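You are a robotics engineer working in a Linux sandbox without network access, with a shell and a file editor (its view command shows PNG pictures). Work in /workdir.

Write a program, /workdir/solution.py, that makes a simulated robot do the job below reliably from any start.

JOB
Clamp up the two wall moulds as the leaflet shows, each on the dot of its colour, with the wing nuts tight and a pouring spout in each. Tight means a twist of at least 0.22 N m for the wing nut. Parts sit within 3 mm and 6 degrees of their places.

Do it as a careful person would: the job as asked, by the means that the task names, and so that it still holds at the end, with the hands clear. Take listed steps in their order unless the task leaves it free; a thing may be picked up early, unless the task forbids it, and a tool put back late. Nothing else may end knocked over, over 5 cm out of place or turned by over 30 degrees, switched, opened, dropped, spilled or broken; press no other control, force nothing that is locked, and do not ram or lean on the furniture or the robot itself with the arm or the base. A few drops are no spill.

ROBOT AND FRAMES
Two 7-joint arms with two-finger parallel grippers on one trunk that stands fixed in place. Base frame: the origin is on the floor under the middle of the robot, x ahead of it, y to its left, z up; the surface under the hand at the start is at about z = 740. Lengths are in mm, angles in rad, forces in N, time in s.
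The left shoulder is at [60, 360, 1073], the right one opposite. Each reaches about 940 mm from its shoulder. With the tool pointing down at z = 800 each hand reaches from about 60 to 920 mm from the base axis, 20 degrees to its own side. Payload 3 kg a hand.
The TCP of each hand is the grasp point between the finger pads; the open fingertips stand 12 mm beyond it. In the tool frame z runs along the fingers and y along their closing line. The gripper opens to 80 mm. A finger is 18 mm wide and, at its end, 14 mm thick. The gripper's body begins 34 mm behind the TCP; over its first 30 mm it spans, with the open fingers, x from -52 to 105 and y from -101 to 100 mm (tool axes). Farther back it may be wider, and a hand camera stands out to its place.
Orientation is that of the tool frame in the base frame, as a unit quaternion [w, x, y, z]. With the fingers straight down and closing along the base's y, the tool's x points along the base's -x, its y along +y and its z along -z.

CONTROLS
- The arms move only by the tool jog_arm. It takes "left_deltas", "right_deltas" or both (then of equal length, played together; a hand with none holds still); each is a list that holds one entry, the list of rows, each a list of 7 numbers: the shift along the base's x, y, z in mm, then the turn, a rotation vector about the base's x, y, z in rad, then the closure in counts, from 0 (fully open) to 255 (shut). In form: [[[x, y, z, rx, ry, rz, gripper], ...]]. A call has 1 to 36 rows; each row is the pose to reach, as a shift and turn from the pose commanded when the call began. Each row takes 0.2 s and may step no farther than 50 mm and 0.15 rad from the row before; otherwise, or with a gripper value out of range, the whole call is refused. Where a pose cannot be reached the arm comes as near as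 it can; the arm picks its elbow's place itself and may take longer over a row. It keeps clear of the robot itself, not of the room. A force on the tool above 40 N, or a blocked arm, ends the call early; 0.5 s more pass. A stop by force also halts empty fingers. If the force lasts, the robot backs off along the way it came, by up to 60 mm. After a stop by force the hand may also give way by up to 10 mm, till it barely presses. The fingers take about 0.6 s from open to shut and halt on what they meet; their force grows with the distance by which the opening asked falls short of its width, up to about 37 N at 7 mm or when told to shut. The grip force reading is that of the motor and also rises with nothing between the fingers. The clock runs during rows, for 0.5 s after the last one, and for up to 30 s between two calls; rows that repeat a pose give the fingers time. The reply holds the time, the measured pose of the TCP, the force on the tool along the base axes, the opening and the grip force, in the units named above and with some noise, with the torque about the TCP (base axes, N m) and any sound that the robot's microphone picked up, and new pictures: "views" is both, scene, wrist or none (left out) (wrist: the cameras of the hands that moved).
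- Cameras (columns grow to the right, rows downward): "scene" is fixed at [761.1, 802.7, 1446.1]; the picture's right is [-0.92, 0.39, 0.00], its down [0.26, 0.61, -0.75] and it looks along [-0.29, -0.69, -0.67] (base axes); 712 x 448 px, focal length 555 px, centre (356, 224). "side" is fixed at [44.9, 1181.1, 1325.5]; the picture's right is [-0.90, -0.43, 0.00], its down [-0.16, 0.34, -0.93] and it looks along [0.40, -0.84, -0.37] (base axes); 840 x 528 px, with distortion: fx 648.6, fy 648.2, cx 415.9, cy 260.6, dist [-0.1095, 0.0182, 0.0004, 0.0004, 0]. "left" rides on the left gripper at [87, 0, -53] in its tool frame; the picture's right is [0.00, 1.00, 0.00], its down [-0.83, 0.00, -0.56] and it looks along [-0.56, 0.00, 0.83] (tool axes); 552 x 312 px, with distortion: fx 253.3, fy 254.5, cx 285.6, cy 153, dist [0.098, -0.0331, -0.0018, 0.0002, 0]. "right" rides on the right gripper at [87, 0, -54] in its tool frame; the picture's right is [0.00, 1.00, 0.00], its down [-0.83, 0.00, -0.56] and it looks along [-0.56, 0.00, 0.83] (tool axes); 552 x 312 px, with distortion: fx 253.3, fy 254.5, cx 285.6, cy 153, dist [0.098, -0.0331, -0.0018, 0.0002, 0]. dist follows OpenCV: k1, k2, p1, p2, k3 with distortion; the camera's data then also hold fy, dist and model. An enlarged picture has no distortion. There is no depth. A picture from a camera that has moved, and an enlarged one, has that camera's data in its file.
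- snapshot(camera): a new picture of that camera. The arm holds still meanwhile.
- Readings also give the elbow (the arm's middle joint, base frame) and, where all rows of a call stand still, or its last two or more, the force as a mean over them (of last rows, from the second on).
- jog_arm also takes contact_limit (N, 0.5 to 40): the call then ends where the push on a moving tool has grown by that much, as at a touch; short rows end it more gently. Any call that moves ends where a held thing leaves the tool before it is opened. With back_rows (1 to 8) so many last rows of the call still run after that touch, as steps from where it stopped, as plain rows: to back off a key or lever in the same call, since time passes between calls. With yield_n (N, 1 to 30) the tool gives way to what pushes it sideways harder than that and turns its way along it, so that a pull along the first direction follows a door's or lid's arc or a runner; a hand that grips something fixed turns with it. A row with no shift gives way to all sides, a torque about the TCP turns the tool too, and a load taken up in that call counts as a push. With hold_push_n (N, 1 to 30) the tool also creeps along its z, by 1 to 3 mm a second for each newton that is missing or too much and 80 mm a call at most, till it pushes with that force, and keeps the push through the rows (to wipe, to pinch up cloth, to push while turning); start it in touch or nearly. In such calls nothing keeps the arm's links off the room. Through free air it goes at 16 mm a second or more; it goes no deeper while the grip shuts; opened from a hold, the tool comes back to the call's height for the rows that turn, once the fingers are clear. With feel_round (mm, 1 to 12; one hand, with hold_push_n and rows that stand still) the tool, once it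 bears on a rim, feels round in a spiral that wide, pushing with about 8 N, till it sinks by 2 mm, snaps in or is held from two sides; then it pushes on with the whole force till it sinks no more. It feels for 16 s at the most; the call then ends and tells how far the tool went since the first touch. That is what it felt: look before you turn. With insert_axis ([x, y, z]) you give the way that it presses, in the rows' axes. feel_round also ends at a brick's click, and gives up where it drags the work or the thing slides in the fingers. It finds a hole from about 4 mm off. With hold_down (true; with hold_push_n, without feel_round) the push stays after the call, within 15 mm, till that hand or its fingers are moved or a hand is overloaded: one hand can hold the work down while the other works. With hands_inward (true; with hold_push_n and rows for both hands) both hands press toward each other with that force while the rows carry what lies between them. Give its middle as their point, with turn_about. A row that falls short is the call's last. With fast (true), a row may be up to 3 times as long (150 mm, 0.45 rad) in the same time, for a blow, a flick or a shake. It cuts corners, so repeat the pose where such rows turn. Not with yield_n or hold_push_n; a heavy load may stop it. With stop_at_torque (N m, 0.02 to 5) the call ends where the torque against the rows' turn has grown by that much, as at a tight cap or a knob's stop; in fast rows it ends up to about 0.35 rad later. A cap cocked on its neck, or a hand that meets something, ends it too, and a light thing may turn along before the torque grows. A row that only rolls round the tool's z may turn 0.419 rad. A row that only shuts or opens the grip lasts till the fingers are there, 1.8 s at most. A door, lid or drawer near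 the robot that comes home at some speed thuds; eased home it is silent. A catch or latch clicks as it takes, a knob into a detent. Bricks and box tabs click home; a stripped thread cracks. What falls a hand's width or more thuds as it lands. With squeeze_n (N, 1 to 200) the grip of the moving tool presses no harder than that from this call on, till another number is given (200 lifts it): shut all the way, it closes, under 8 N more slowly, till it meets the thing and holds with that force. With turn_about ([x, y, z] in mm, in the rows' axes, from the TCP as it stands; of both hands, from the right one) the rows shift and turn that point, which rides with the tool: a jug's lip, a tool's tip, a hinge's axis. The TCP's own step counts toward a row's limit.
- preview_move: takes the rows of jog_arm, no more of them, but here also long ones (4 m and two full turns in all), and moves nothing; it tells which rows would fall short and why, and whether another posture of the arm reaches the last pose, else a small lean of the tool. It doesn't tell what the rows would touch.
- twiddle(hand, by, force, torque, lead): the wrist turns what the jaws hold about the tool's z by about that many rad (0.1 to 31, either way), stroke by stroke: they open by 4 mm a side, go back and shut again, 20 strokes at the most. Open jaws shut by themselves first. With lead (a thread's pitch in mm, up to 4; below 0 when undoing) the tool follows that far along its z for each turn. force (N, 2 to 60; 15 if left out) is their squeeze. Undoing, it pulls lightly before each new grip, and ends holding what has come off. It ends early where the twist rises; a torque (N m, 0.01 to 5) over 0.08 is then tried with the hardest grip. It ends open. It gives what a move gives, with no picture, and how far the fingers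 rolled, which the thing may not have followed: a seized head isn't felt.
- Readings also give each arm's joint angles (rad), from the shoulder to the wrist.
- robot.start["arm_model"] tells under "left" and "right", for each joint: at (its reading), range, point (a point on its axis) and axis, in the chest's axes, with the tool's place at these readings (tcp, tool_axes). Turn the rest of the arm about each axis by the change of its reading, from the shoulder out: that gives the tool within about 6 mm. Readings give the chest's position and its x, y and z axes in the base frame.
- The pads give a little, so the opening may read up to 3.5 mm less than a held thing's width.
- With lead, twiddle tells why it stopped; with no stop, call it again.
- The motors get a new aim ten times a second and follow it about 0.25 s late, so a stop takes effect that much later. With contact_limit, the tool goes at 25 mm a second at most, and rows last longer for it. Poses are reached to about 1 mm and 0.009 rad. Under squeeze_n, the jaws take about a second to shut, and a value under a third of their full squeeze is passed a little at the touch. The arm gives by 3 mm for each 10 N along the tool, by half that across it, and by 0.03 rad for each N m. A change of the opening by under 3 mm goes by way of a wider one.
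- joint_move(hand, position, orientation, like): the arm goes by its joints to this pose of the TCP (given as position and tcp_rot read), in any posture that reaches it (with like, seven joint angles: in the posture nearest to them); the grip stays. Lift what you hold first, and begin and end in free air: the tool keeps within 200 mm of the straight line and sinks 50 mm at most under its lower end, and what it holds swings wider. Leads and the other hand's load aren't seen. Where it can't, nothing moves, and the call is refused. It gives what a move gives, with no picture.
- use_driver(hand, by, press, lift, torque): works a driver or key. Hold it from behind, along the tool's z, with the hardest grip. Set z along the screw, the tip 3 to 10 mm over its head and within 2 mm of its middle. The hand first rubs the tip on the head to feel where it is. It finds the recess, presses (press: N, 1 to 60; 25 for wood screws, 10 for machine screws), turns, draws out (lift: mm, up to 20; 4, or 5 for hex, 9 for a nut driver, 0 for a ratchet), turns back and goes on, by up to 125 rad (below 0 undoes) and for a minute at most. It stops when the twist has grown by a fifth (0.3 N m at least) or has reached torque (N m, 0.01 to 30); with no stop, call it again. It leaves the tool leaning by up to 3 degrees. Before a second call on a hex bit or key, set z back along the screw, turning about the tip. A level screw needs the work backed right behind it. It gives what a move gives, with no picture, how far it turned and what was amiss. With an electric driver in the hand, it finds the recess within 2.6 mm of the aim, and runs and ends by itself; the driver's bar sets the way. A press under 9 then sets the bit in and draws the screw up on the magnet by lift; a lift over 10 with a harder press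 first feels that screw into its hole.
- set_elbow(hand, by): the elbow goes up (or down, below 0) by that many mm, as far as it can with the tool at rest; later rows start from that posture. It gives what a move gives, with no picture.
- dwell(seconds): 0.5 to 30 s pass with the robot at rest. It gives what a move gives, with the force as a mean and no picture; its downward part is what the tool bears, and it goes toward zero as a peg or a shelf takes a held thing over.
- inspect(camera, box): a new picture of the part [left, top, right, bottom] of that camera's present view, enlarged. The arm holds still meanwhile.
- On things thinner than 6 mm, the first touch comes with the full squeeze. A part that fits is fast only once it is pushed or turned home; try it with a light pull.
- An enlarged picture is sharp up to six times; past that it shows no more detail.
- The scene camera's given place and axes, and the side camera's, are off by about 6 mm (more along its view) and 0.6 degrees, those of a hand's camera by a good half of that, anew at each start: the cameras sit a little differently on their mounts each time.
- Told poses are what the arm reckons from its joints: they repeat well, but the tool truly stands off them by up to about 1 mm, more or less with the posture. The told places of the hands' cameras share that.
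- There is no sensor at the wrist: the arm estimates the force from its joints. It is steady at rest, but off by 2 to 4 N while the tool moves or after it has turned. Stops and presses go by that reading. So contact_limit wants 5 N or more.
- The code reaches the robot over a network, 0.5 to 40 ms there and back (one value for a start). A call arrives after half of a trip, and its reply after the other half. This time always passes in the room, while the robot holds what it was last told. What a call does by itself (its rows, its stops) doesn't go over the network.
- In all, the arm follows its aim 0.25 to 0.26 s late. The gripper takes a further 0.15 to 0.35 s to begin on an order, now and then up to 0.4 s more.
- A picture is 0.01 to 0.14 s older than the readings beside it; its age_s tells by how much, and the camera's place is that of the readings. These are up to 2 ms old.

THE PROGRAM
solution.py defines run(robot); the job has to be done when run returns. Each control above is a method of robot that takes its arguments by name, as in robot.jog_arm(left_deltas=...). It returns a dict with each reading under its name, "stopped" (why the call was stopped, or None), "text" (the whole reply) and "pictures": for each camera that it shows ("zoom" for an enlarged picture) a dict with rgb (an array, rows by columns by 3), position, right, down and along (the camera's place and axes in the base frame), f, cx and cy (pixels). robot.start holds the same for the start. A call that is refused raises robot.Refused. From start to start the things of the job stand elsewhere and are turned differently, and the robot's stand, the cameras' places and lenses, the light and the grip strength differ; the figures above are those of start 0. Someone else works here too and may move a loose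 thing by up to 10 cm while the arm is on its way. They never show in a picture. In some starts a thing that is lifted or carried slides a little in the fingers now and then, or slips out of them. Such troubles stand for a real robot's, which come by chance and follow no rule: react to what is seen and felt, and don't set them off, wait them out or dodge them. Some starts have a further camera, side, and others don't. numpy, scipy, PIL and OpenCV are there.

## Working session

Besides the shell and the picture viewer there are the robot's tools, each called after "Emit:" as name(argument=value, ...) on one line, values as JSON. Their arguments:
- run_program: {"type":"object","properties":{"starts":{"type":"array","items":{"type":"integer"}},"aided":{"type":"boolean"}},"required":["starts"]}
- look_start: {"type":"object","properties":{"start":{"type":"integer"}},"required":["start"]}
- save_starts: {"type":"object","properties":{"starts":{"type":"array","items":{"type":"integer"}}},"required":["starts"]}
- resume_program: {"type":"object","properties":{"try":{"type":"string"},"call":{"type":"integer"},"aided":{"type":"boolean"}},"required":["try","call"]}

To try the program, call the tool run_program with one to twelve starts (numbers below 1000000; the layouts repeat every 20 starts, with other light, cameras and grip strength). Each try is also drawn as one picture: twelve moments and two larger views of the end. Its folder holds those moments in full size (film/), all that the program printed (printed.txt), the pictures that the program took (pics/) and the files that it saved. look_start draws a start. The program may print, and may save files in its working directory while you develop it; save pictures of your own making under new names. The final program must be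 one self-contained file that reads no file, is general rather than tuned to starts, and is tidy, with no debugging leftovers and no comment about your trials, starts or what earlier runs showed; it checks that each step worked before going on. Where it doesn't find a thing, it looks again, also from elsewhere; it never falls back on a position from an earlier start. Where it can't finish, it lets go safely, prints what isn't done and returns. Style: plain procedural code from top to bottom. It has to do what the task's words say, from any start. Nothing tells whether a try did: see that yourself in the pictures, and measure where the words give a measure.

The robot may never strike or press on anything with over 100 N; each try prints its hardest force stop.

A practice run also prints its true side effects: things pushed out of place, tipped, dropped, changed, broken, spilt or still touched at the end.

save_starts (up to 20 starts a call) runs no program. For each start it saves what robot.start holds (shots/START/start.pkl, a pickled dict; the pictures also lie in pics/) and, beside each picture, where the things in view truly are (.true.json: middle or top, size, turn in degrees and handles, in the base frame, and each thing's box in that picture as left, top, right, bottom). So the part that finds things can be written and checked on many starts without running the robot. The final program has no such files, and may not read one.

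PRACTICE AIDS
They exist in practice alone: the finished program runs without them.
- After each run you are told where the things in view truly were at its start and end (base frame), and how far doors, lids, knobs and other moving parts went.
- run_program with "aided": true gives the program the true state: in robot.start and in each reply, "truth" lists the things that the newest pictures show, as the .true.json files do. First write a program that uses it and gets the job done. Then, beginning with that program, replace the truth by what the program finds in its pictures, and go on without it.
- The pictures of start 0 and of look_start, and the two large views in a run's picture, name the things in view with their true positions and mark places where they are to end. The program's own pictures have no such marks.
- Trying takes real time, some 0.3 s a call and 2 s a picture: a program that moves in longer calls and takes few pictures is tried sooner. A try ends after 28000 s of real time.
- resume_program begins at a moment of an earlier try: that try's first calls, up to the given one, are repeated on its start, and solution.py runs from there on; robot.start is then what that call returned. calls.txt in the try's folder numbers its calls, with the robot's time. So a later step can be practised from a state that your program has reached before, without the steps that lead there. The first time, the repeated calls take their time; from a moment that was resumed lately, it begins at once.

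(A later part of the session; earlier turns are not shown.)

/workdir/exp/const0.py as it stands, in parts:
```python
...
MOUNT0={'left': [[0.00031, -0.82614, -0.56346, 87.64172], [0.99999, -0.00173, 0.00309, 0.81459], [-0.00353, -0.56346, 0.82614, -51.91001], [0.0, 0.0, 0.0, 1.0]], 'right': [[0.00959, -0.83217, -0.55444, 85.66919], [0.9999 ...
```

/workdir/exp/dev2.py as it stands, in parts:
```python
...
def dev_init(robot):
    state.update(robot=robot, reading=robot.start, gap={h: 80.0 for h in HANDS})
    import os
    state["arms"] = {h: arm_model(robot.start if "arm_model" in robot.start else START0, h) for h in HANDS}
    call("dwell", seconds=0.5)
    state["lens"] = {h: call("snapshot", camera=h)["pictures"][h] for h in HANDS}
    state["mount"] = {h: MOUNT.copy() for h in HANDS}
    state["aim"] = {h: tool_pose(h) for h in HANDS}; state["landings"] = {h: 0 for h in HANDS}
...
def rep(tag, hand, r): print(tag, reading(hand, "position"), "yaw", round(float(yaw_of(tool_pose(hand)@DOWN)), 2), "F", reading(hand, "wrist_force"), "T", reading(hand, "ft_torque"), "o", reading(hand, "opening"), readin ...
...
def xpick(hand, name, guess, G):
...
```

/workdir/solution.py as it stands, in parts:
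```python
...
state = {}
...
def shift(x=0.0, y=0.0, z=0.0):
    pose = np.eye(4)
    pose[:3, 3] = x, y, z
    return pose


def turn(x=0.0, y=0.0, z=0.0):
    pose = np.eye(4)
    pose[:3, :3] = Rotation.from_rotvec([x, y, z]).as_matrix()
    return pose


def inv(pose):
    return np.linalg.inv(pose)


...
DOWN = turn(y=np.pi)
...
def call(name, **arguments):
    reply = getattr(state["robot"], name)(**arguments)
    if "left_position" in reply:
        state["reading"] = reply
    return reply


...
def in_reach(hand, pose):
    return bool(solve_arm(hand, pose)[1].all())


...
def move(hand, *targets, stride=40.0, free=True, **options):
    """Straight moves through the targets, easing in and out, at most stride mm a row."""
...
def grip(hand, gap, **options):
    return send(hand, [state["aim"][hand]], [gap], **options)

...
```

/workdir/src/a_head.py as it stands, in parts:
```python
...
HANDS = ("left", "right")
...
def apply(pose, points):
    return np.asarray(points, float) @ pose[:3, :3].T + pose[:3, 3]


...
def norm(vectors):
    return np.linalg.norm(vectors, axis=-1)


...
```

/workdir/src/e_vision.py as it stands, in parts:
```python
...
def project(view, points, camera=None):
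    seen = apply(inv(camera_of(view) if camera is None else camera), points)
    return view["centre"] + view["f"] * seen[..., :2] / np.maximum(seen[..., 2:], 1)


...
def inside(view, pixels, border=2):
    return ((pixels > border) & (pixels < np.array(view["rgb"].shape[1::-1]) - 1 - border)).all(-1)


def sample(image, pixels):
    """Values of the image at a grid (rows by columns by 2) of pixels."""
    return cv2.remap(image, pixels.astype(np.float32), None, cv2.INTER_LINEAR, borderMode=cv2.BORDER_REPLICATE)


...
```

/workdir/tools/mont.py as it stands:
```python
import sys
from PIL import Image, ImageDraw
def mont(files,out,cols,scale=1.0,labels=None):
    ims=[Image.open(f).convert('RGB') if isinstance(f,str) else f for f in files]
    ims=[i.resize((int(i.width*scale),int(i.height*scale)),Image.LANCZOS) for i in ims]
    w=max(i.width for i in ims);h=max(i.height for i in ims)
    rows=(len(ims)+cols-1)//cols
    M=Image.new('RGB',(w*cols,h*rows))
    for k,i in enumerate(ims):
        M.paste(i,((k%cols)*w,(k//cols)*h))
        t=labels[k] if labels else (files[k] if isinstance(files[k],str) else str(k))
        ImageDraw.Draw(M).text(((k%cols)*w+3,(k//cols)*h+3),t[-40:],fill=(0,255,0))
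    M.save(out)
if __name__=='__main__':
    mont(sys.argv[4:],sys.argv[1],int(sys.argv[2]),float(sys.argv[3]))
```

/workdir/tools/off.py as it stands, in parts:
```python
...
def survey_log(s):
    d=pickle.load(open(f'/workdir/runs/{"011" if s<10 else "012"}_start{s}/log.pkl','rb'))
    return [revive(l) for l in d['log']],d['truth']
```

View /workdir/view/a.png

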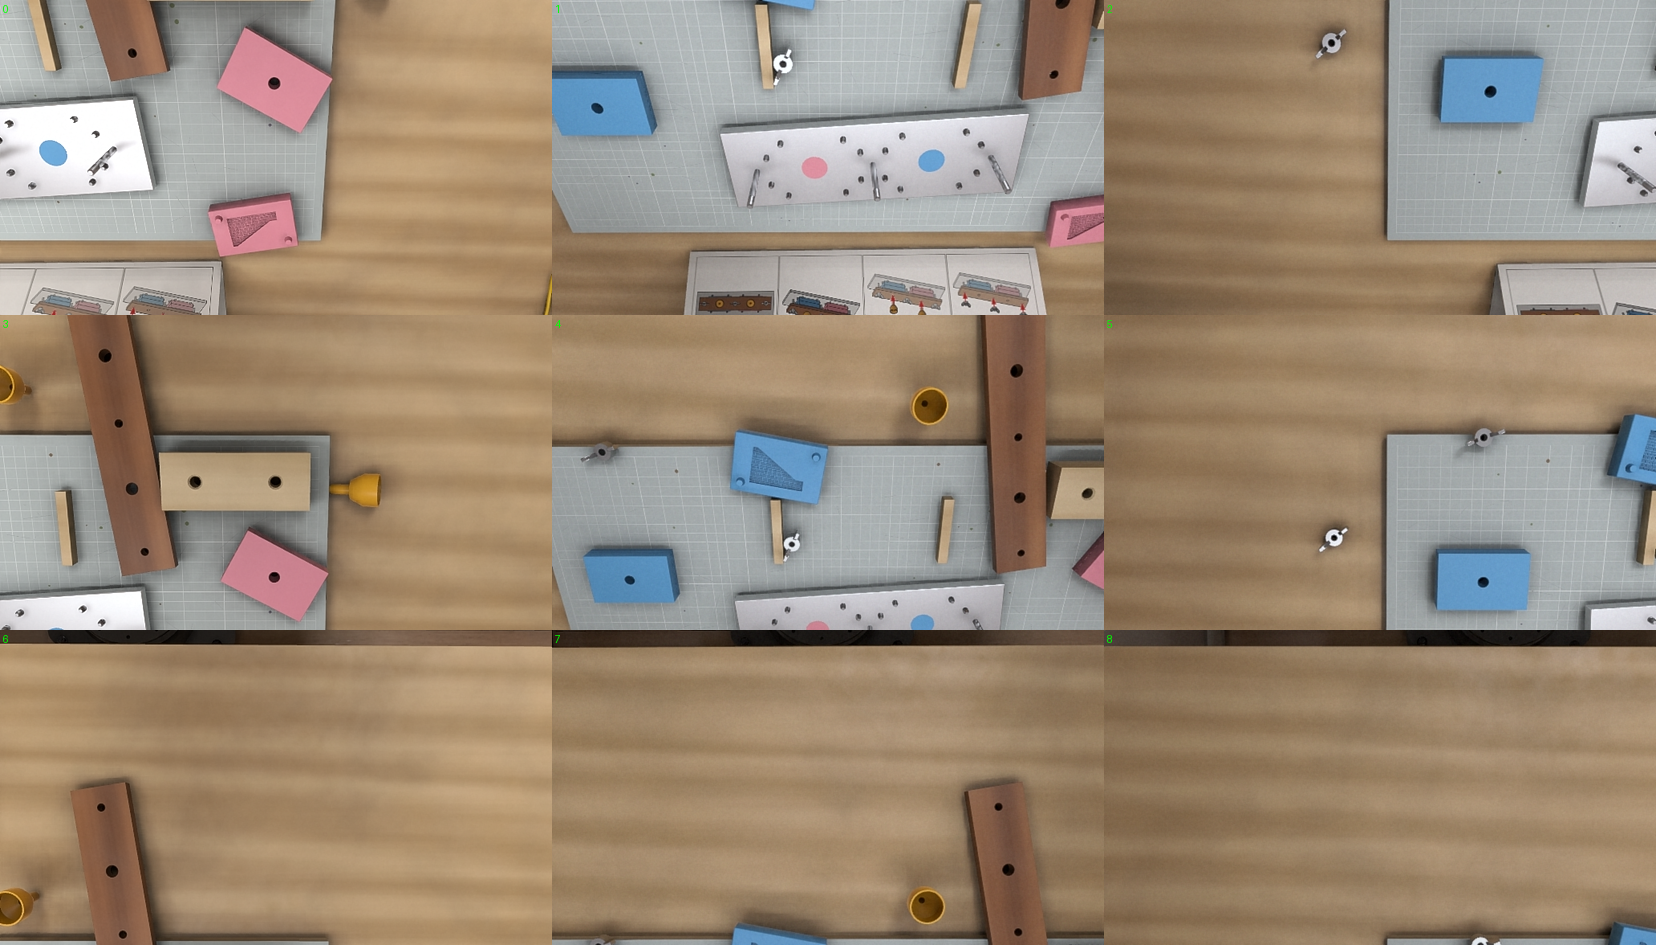

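```bash
cd /workdir && python - <<'E'
exec(open('/workdir/tools/off.py').read())
ims=[]
for s in range(20):
    V,T=survey_log(s)
    W=[v for v in V if v['tag']=='wide']
    Y,X=np.meshgrid(np.arange(600,-560,-2.8),np.arange(1000,320,-2.8))
    P=np.dstack([X,Y,0*X+755]); best=np.full(X.shape,1e9); M=np.zeros((*X.shape,3),np.uint8)
    for v in W:
        u=project(v,P); d=norm((u-[276,156])/[276,156])+1e9*~inside(v,u)
        m=d<best; M[m]=sample(cv2.GaussianBlur(v['rgb'],(0,0),1),u)[m]; best=np.minimum(best,d)
    ims.append(Image.fromarray(M))
mont(ims,'/workdir/view/a.png',4)
E
```

```text
(no output)
```

View /workdir/view/a.png

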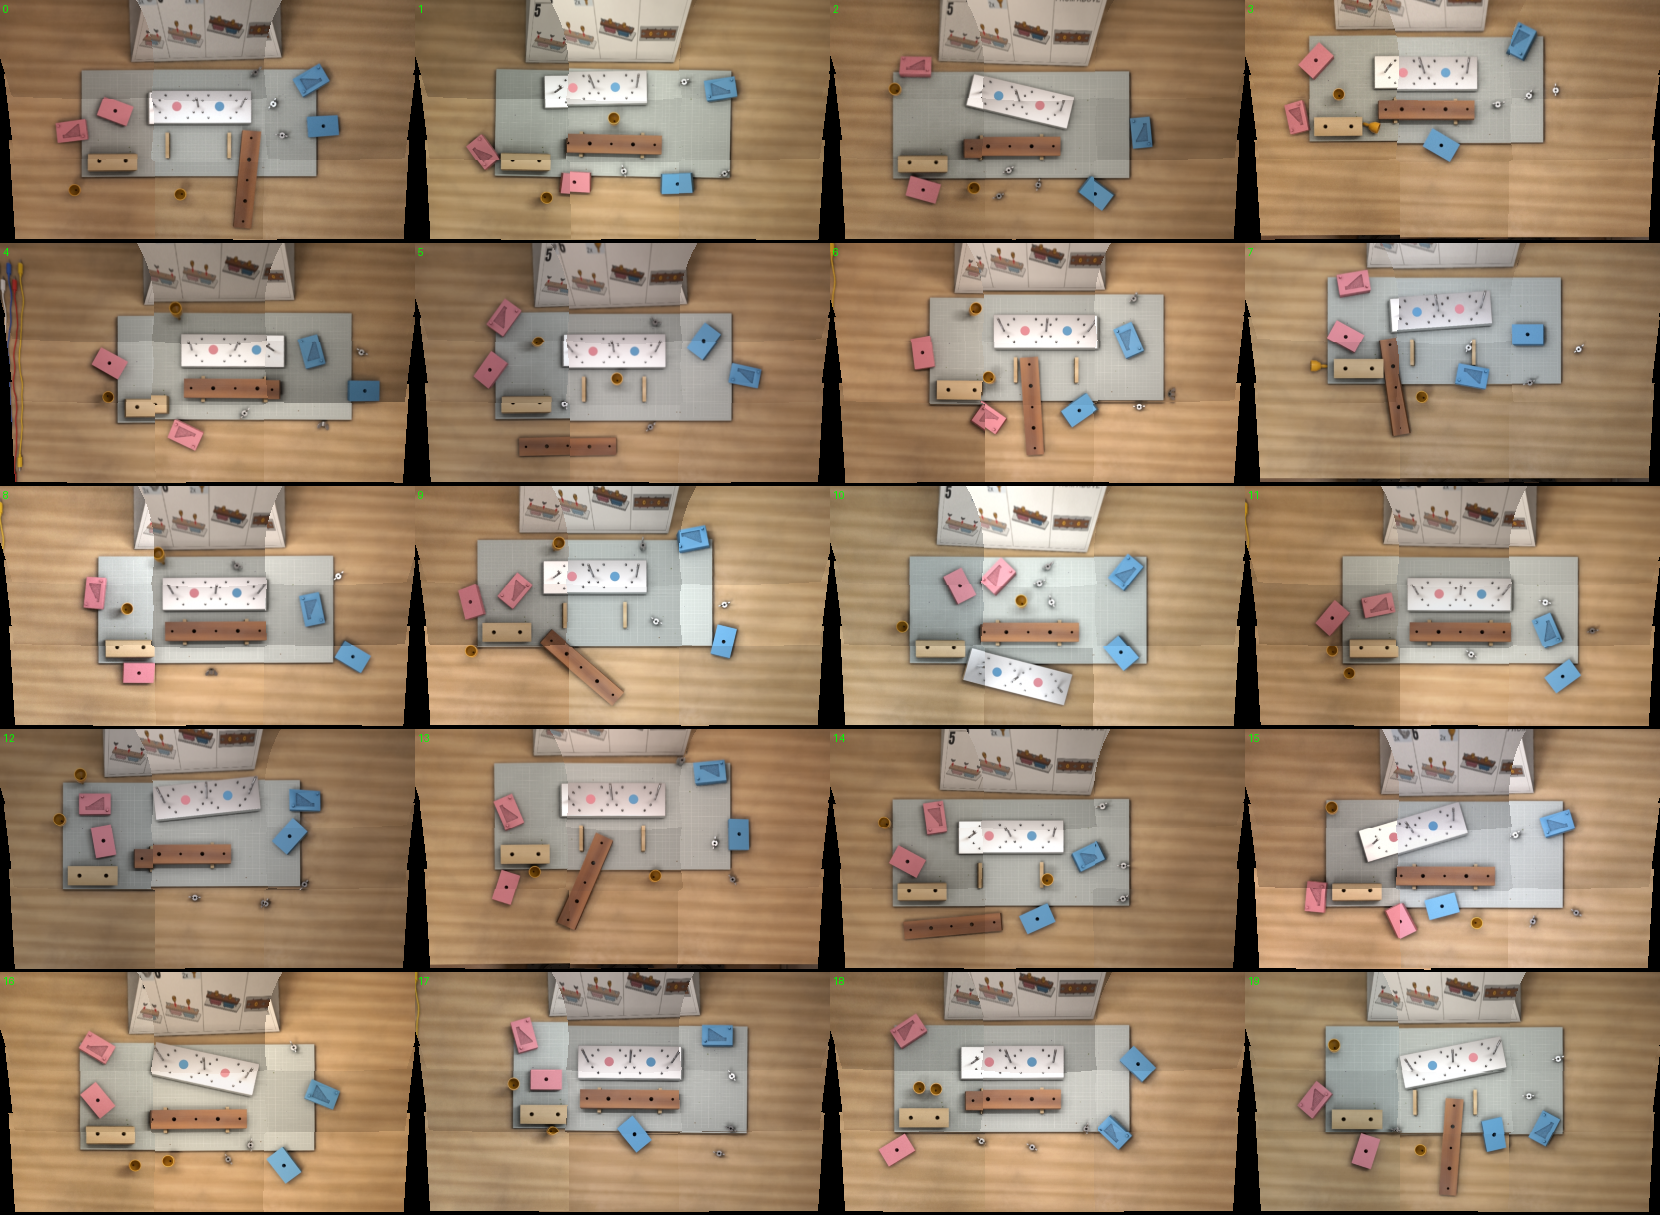

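```bash
cd /workdir && cat > exp/e7.py <<'E'

def zoom_scene(robot, p, half, name):
    c = robot.start["pictures"]["scene"]; d = np.array(p) - c["position"]
    u = np.array([c["cx"], c["cy"]]) + c["f"] * np.array([d @ c["right"], d @ c["down"]]) / (d @ c["along"])
    r = call("inspect", camera="scene", box=[int(v) for v in (max(0, u[0] - half * 1.6), max(0, u[1] - half), min(712, u[0] + half * 1.6), min(448, u[1] + half))])
    cv2.imwrite(name, r["pictures"]["zoom"]["rgb"][..., ::-1])
def run(robot):
    dev_init(robot); rad = np.radians; state["mount"] = {h: np.array(m) for h, m in MOUNT0.items()}
    move("right", shift(400, -450, 1000) @ DOWN); hand = "left"
    GM = shift(z=15) @ DOWN
    for name, guess in (("pink holed half", shift(686, 282, 751) @ turn(z=rad(-111))), ("pink keyed half", shift(632.9, 399.2, 746.5) @ turn(z=rad(-84)) @ turn(y=rad(-9)))):
        g = xpick(hand, name, guess, GM); back = state["aim"][hand]
        mid = shift(600, 350, 950) @ DOWN
        T = shift(650, 380, 1000) @ turn(z=1.0) @ turn(y=-1.7) @ DOWN; print(in_reach(hand, T))
        rep("show", hand, move(hand, mid, T)); zoom_scene(robot, T[:3, 3], 55, name.replace(" ", "_") + ".jpg")
        move(hand, mid, back)
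        if "keyed" in name: guess = shift(420, 250, 740) @ turn(z=-1.5); move(hand, shift(z=120) @ guess @ inv(g))
        move(hand, shift(z=10) @ guess @ inv(g)); rep("put", hand, move(hand, shift(z=-3) @ guess @ inv(g), stride=2, contact_limit=8, free=False))
        grip(hand, 70); move(hand, shift(z=120) @ state["aim"][hand])
    grip(hand, 0)
    for x, y in ((600, 45), (430, 0)):
        move(hand, shift(x, y, 880) @ DOWN, shift(x, y, 770) @ DOWN)
        z0 = 765 if x == 600 else 754
        for z in np.arange(z0, z0 - 7, -1.0): rep(f"z{z}", hand, move(hand, shift(x, y, z) @ DOWN, free=False))
        move(hand, shift(x, y, 880) @ DOWN)
    grip(hand, 30)
    T = shift(695, 45, 800) @ DOWN
    move(hand, shift(z=80) @ T, T); rep("pre", hand, call("dwell", seconds=0.5)); rep("stud", hand, grip(hand, 0))
    rep("drag", hand, move(hand, shift(y=30) @ T, stride=5, free=False))
    rep("lift", hand, move(hand, shift(y=30, z=12) @ T, stride=5, free=False)); rep("pre", hand, call("dwell", seconds=0.5))
    r = call("snapshot", camera="scene"); print([t for t in r["truth"] if "plate" in t["name"]])
    rep("carry", hand, move(hand, shift(x=-10, y=70, z=12) @ T, stride=10, free=False))
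    rep("down", hand, move(hand, shift(x=-10, y=70) @ T, stride=5, free=False)); grip(hand, 30); move(hand, shift(x=-10, y=70, z=120) @ T)
E
cat src/*.py exp/dev2.py exp/const0.py exp/e7.py > solution.py
```

```text
(no output)
```

Emit:
run_program(starts=[0], aided=true)

```text
start 0: the program ran to its end; ended at 148 s after 74 calls; force stops 0; side effects: none; picture: runs/013_start0/film.png
truly, at the start (base frame, mm): clamp plate middle [695.0, 45.0, 787.0], turned -90.0 degrees; keyed mould half middle [632.0, 401.0, 758.0], turned -84.0 degrees; holed mould half middle [686.0, 282.0, 760.0], turned -111.0 degrees; pouring spout middle [455.0, 90.0, 763.0], turned -10.0 degrees; keyed mould half middle [770.0, -271.0, 762.0], turned -60.0 degrees; holed mould half middle [644.0, -303.0, 757.0], turned 95.0 degrees; pouring spout middle [468.0, 389.0, 763.0], turned -84.0 degrees; clamp bar middle [494.0, -89.0, 756.0], turned -4.0 degrees; wing nut middle [705.0, -167.0, 761.0], turned 145.0 degrees; wing nut middle [791.0, -112.0, 761.0], turned 125.0 degrees; wing nut middle [619.0, -191.0, 761.0], turned 82.0 degrees; moulding work board middle [655.0, 45.0, 758.0], turned -90.0 degrees
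truly, at the end (base frame, mm): clamp plate middle [685.0, 115.0, 787.0], turned -91.0 degrees; keyed mould half middle [420.0, 251.0, 751.0], turned -86.0 degrees; holed mould half middle [681.0, 309.0, 760.0], turned -107.0 degrees; pouring spout middle [455.0, 90.0, 763.0], turned -10.0 degrees; keyed mould half middle [770.0, -271.0, 762.0], turned -60.0 degrees; holed mould half middle [644.0, -303.0, 757.0], turned 94.0 degrees; pouring spout middle [468.0, 389.0, 763.0], turned -84.0 degrees; clamp bar middle [494.0, -89.0, 756.0], turned -4.0 degrees; wing nut middle [705.0, -167.0, 761.0], turned 145.0 degrees; wing nut middle [791.0, -112.0, 761.0], turned 125.0 degrees; wing nut middle [619.0, -191.0, 761.0], turned 82.0 degrees; moulding work board middle [655.0, 45.0, 758.0], turned -90.0 degrees; moulding leaflet middle [932.0, 27.0, 873.0], turned -88.0 degrees
7.5 clock: 80.6
put [420.4 250.6 755.7] yaw -1.49 F [0.2 0.1 0. ] T [-0.08  0.    0.02] o 54.6 37.1 clock: 102.4 | stopped in row 9 (left hand): the force on the tool changed by as much as was asked; the commanded pose now lies on the row's line, as far along as the tool got
z765.0 [599.9  45.3 764.7] yaw -0.01 F [ 5.9 -2.3  2.3] T [ 0.74 -0.03  0.08] o 0.0 28.3 clock: 112.0
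z764.0 [600.1  45.2 763.5] yaw -0.01 F [ 6.  -2.8  1.4] T [0.81 0.04 0.06] o 0.0 28.7 clock: 112.9
z763.0 [600.2  45.1 763.4] yaw -0.01 F [ 5.7 -2.5  3.7] T [0.8  0.06 0.03] o 0.0 28.9 clock: 113.9
z762.0 [600.2  45.1 763.3] yaw -0.01 F [ 4.5 -2.   6.3] T [0.82 0.05 0.01] o 0.0 28.7 clock: 114.8
z761.0 [600.2  45.1 763.3] yaw -0.01 F [ 3.7 -1.3  8.6] T [0.81 0.08 0.  ] o 0.0 28.3 clock: 115.8
z760.0 [600.2  45.1 763.3] yaw -0.01 F [ 2.7 -0.8 10.7] T [0.82 0.09 0.02] o 0.0 28.6 clock: 116.7
z759.0 [600.2  45.1 763.3] yaw -0.01 F [ 1.6 -0.4 12.9] T [0.83 0.06 0.01] o 0.0 28.4 clock: 117.7
z754.0 [430.2   0.1 753.7] yaw 0.01 F [ 4.5 -3.6  0.8] T [ 0.83 -0.14 -0.03] o 0.0 29.3 clock: 123.0
z753.0 [430.   -0.  752.9] yaw 0.01 F [ 5.  -2.9  1.1] T [ 0.79 -0.1  -0.05] o 0.0 28.3 clock: 123.9
z752.0 [430.   -0.  752.7] yaw 0.01 F [ 4.  -2.3  3.7] T [ 0.79 -0.16  0.  ] o 0.0 28.6 clock: 124.9
z751.0 [430.   -0.1 752.7] yaw 0.01 F [ 3.1 -1.6  6.3] T [ 0.81 -0.16 -0.04] o 0.0 28.8 clock: 125.8
z750.0 [430.   -0.1 752.7] yaw 0.01 F [ 2.8 -0.4  8.9] T [ 0.8  -0.14 -0.02] o 0.0 28.8 clock: 126.8
z749.0 [430.   -0.1 752.7] yaw 0.01 F [ 2.4  0.  11.5] T [ 0.85 -0.11 -0.01] o 0.0 28.6 clock: 127.7
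z748.0 [430.   -0.1 752.7] yaw 0.01 F [ 1.7  0.7 14.2] T [ 0.86 -0.1   0.  ] o 0.0 28.2 clock: 128.7
pre [695.3  45.  800. ] yaw 0.0 F [ 5.  -2.2  2.2] T [ 0.73 -0.11  0.14] o 29.9 0.2 clock: 135.8
stud [695.3  44.9 800. ] yaw 0.0 F [ 5.1 -2.5  2.7] T [ 0.59 -0.31  0.18] o 6.0 37.2 clock: 137.1
drag [694.4  71.5 799.9] yaw 0.0 F [ 5.4 -8.1  2.4] T [ 0.68 -0.22  0.13] o 6.0 36.8 clock: 139.4
lift [694.9  75.3 811.4] yaw 0.0 F [ 5.6 -2.9 -7.7] T [ 0.81  0.04 -0.14] o 6.0 37.2 clock: 141.0
pre [695.1  75.2 811.7] yaw 0.0 F [ 5.5 -2.7 -7.5] T [ 0.78  0.05 -0.14] o 6.0 37.2 clock: 142.0
[{'name': 'clamp plate', 'centre': [695.0, 75.0, 799.0], 'size': [290.0, 90.0, 72.0], 'yaw': -90.0, 'tilt': 0, 'foot_top_z': [763.0, 835.0]}]
carry [685.  115.1 811.5] yaw 0.0 F [ 7.2 -2.6 -6.6] T [0.78 0.06 0.01] o 6.0 37.2 clock: 144.0
down [685.5 115.  799.8] yaw 0.0 F [ 6.6 -3.1 -5.3] T [0.9  0.12 0.13] o 6.0 37.0 clock: 145.6
```

```bash
cd /workdir && head -22 runs/013_start0/printed.txt | cut -c1-200; python tools/mont.py view/a.png 2 1 runs/013_start0/pink*.jpg
```

```text
seen pink holed half [686.75 282.23 751.97] yaw -110.65 tilt 0.14 0.97
down [687.4 282.2 767.4] yaw -1.93 F [-0.2  0.5  0.9] T [ 0.05 -0.09  0.07] o 80.1 0.0 clock: 12.6
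   want [686.73 282.2  766.97]
grip [686.9 282.2 767.4] yaw -1.93 F [-0.7 -0.5  1.7] T [0.09 0.04 0.03] o 54.9 37.1 clock: 14.5
lift [685.9 282.4 880.5] yaw -1.94 F [ 0.2 -0.7 -0.9] T [ 0.17 -0.04 -0.09] o 54.9 37.7 clock: 16.0
held [-0.82  0.31 15.61] rot [-0.19 -0.37 -0.23] 0.98 want [ 0.  0. 15.] rot [0. 0. 0.]
False
show [649.8 379.6 999.9] yaw -2.15 F [ 3.  -1.  -4.3] T [ 0.77 -0.41  0.19] o 54.9 36.7 clock: 32.3
put [686.3 282.1 767.5] yaw -1.95 F [ 0.3  0.8 -0.8] T [0.   0.04 0.02] o 54.9 36.8 clock: 52.7 | stopped in row 10 (left hand): the force on the tool changed by as much as was asked; the commanded po
seen pink keyed half [633.26 399.2  747.65] yaw -83.40 tilt 9.09 0.89
down [633.7 401.5 762.7] yaw -1.46 F [-0.1  1.  -0.8] T [-0.18  0.02  0.18] o 79.9 0.1 clock: 62.1
   want [633.25 401.57 762.46]
grip [633.5 401.6 762.7] yaw -1.46 F [-0.1  0.6 -0.8] T [-0.21  0.06  0.14] o 54.6 36.9 clock: 63.7
lift [632.7 401.5 879.9] yaw -1.46 F [-0.3  1.5 -1.4] T [-0.15 -0.06 -0.09] o 54.6 37.0 clock: 65.3
held [-0.79  0.09 15.31] rot [ 0.2  -0.29  0.39] 0.85 want [ 0.  0. 15.] rot [0. 0. 0.]
False
show [ 649.8  380.6 1000.6] yaw -2.17 F [ 1.3  2.1 -5.3] T [ 0.8  -0.41 -0.16] o 54.6 37.5 clock: 80.6
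put [420.4 250.6 755.7] yaw -1.49 F [0.2 0.1 0. ] T [-0.08  0.    0.02] o 54.6 37.1 clock: 102.4 | stopped in row 9 (left hand): the force on the tool changed by as much as was asked; the commanded po
z765.0 [599.9  45.3 764.7] yaw -0.01 F [ 5.9 -2.3  2.3] T [ 0.74 -0.03  0.08] o 0.0 28.3 clock: 112.0
z764.0 [600.1  45.2 763.5] yaw -0.01 F [ 6.  -2.8  1.4] T [0.81 0.04 0.06] o 0.0 28.7 clock: 112.9
z763.0 [600.2  45.1 763.4] yaw -0.01 F [ 5.7 -2.5  3.7] T [0.8  0.06 0.03] o 0.0 28.9 clock: 113.9
z762.0 [600.2  45.1 763.3] yaw -0.01 F [ 4.5 -2.   6.3] T [0.82 0.05 0.01] o 0.0 28.7 clock: 114.8
```

View /workdir/view/a.png

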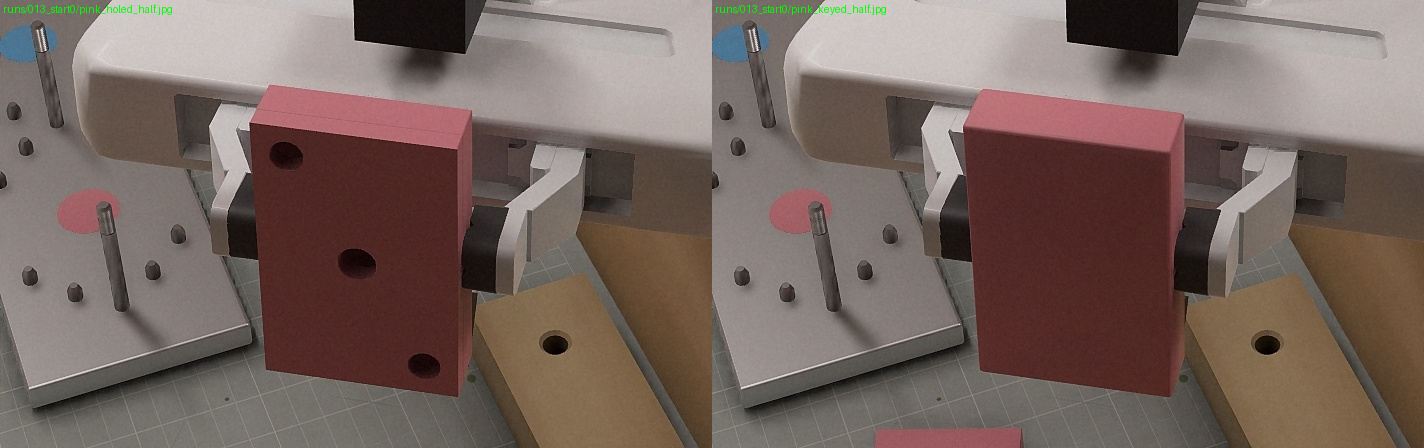

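```bash
cd /workdir
cat > exp/col.py <<'E'
exec(open('/workdir/tools/off.py').read())
def chroma(rgb):
    L=np.log(np.asarray(rgb,np.float32)+5); return np.stack([L[...,0]-L[...,1],L[...,1]-L[...,2]],-1)
im=np.full((800,1600,3),255,np.uint8)
def plot(c,col,k): cv2.circle(im,(int(300+400*c[0]+800*k),int(600-300*c[1])),2,col,-1)
for s in range(20):
    V,T=survey_log(s); W=[v for v in V if v['tag']=='wide']
    B=[t for t in T if 'board' in t['name']][0]; rng=np.random.default_rng(0)
    pts=np.c_[B['centre'][0]+rng.uniform(-140,140,3000),B['centre'][1]+rng.uniform(-320,320,3000),np.full(3000,751)]
    tab=np.c_[B['centre'][0]+rng.uniform(-300,-170,3000),B['centre'][1]+rng.uniform(-450,450,3000),np.full(3000,740)]
    def col(v,P,n=100):
        u=project(v,P); u=u[inside(v,u)]
        return np.median(chroma(sample(v['rgb'],u[None])[0]),0) if len(u)>=n else None
    wb={h:np.median([c for v in W if v['hand']==h and (c:=col(v,pts)) is not None],0) for h in HANDS}
    print(s,wb,[ (c-wb[v['hand']]).round(2) for v in W[:6] if (c:=col(v,pts)) is not None][:3], [int(v['rgb'].mean()) for v in W[::3]])
    for v in W:
        L=[(col(v,pts),(90,90,90)),(col(v,tab),(0,160,0))]
        for t in T:
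            if 'size' not in t: continue
            F=shift(*t['centre'])@turn(z=np.radians(t['yaw']))
            if 'half' in t['name']: L.append((col(v,apply(F,np.c_[rng.uniform(-30,30,100),rng.uniform(-20,20,100),np.full(100,7)])),(200,0,200)))
            if 'bar' in t['name']: L.append((col(v,apply(F,np.c_[rng.uniform(-130,130,300),rng.uniform(-15,15,300),np.full(300,6)])),(0,0,200)))
            if 'spout' in t['name']: L.append((col(v,apply(F,np.c_[rng.uniform(-7,7,100),rng.uniform(-7,7,100),np.full(100,15)])),(0,160,255)))
            if 'plate' in t['name']:
                for x in (-58,58): L.append((col(v,apply(F,np.c_[x+rng.uniform(-4,4,100),rng.uniform(-4,4,100),np.full(100,-22)])),(255,100,0)))
        for c,k in L:
            if c is not None: plot(c,k,0); plot(c-wb[v['hand']],k,1)
for k in (0,1):
    for a in np.arange(-.6,1.2,.2): cv2.putText(im,f'{a:.1f}',(int(290+400*a+800*k),790),0,.4,0); cv2.line(im,(int(300+400*a+800*k),0),(int(300+400*a+800*k),775),(220,220,220))
    for a in np.arange(-.4,2,.2): cv2.putText(im,f'{a:.1f}',(800*k,int(603-300*a)),0,.4,0); cv2.line(im,(800*k+30,int(600-300*a)),(800*k+790,int(600-300*a)),(220,220,220))
cv2.imwrite('/workdir/view/a.png',im)
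E
python exp/col.py | sed 's/array//g; s/, dtype=float32//g' | cut -c1-170
```

```text
0 {'left': ([0.047, 0.058]), 'right': ([-0.003,  0.031])} [([0., 0.]), ([-0.,  0.]), ([-0., -0.])] [121, 139, 113]
1 {'left': ([-0.017,  0.066]), 'right': ([-0.016,  0.06 ])} [([-0.,  0.]), ([-0.,  0.]), ([-0., -0.])] [136, 175, 133]
2 {'left': ([0.027, 0.072]), 'right': ([0.019, 0.063])} [([-0., -0.]), ([0., 0.]), ([-0.,  0.])] [118, 154, 113]
3 {'left': ([0.041, 0.101]), 'right': ([0.013, 0.047])} [([-0.,  0.]), ([-0.01, -0.  ]), ([ 0., -0.])] [139, 155, 128]
4 {'left': ([0.011, 0.041]), 'right': ([0.022, 0.06 ])} [([-0.01,  0.  ]), ([-0.,  0.]), ([-0., -0.])] [143, 127, 127]
5 {'left': ([-0.006,  0.014]), 'right': ([0.017, 0.024])} [([0., 0.]), ([-0., -0.]), ([-0., -0.])] [128, 138, 115]
6 {'left': ([0.044, 0.072]), 'right': ([0.019, 0.048])} [([-0., -0.]), ([-0., -0.]), ([-0., -0.])] [159, 165, 116]
7 {'left': ([-0.008,  0.012]), 'right': ([-0.033, -0.007])} [([-0., -0.]), ([-0.,  0.]), ([0., 0.])] [120, 158, 130]
8 {'left': ([-0.01 ,  0.009]), 'right': ([0.011, 0.039])} [([-0.,  0.]), ([-0., -0.]), ([-0., -0.])] [152, 163, 163]
9 {'left': ([0.031, 0.043]), 'right': ([-0.035,  0.015])} [([-0., -0.]), ([0., 0.]), ([-0.,  0.])] [152, 166, 150]
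10 {'left': ([-0.043,  0.007]), 'right': ([-0.034,  0.023])} [([-0., -0.]), ([-0.,  0.]), ([-0.,  0.])] [163, 200, 154]
11 {'left': ([0.029, 0.081]), 'right': ([0.006, 0.048])} [([-0., -0.]), ([-0., -0.]), ([-0.,  0.])] [156, 151, 127]
12 {'left': ([-0.014,  0.008]), 'right': ([0.  , 0.02])} [([0., 0.]), ([ 0., -0.]), ([ 0., -0.])] [115, 141, 110]
13 {'left': ([0.025, 0.054]), 'right': ([0.04 , 0.047])} [([-0.,  0.]), ([-0., -0.]), ([ 0., -0.])] [130, 158, 122]
14 {'left': ([0.021, 0.059]), 'right': ([0.006, 0.043])} [([ 0., -0.]), ([-0.,  0.]), ([-0.,  0.])] [118, 147, 120]
15 {'left': ([0.037, 0.038]), 'right': ([-0.013, -0.01 ])} [([-0., -0.]), ([-0.,  0.]), ([-0.,  0.])] [171, 157, 158]
16 {'left': ([0.026, 0.082]), 'right': ([0.039, 0.097])} [([-0.,  0.]), ([-0.,  0.]), ([-0., -0.])] [155, 155, 142]
17 {'left': ([-0.014,  0.013]), 'right': ([0.   , 0.021])} [([-0.01,  0.  ]), ([0., 0.]), ([ 0., -0.])] [139, 139, 147]
18 {'left': ([0.   , 0.042]), 'right': ([0.005, 0.035])} [([-0., -0.]), ([-0., -0.]), ([0., 0.])] [144, 147, 151]
19 {'left': ([-0.051,  0.017]), 'right': ([-0.023,  0.033])} [([-0.01, -0.01]), ([-0., -0.]), ([0., 0.])] [126, 171, 128]
```

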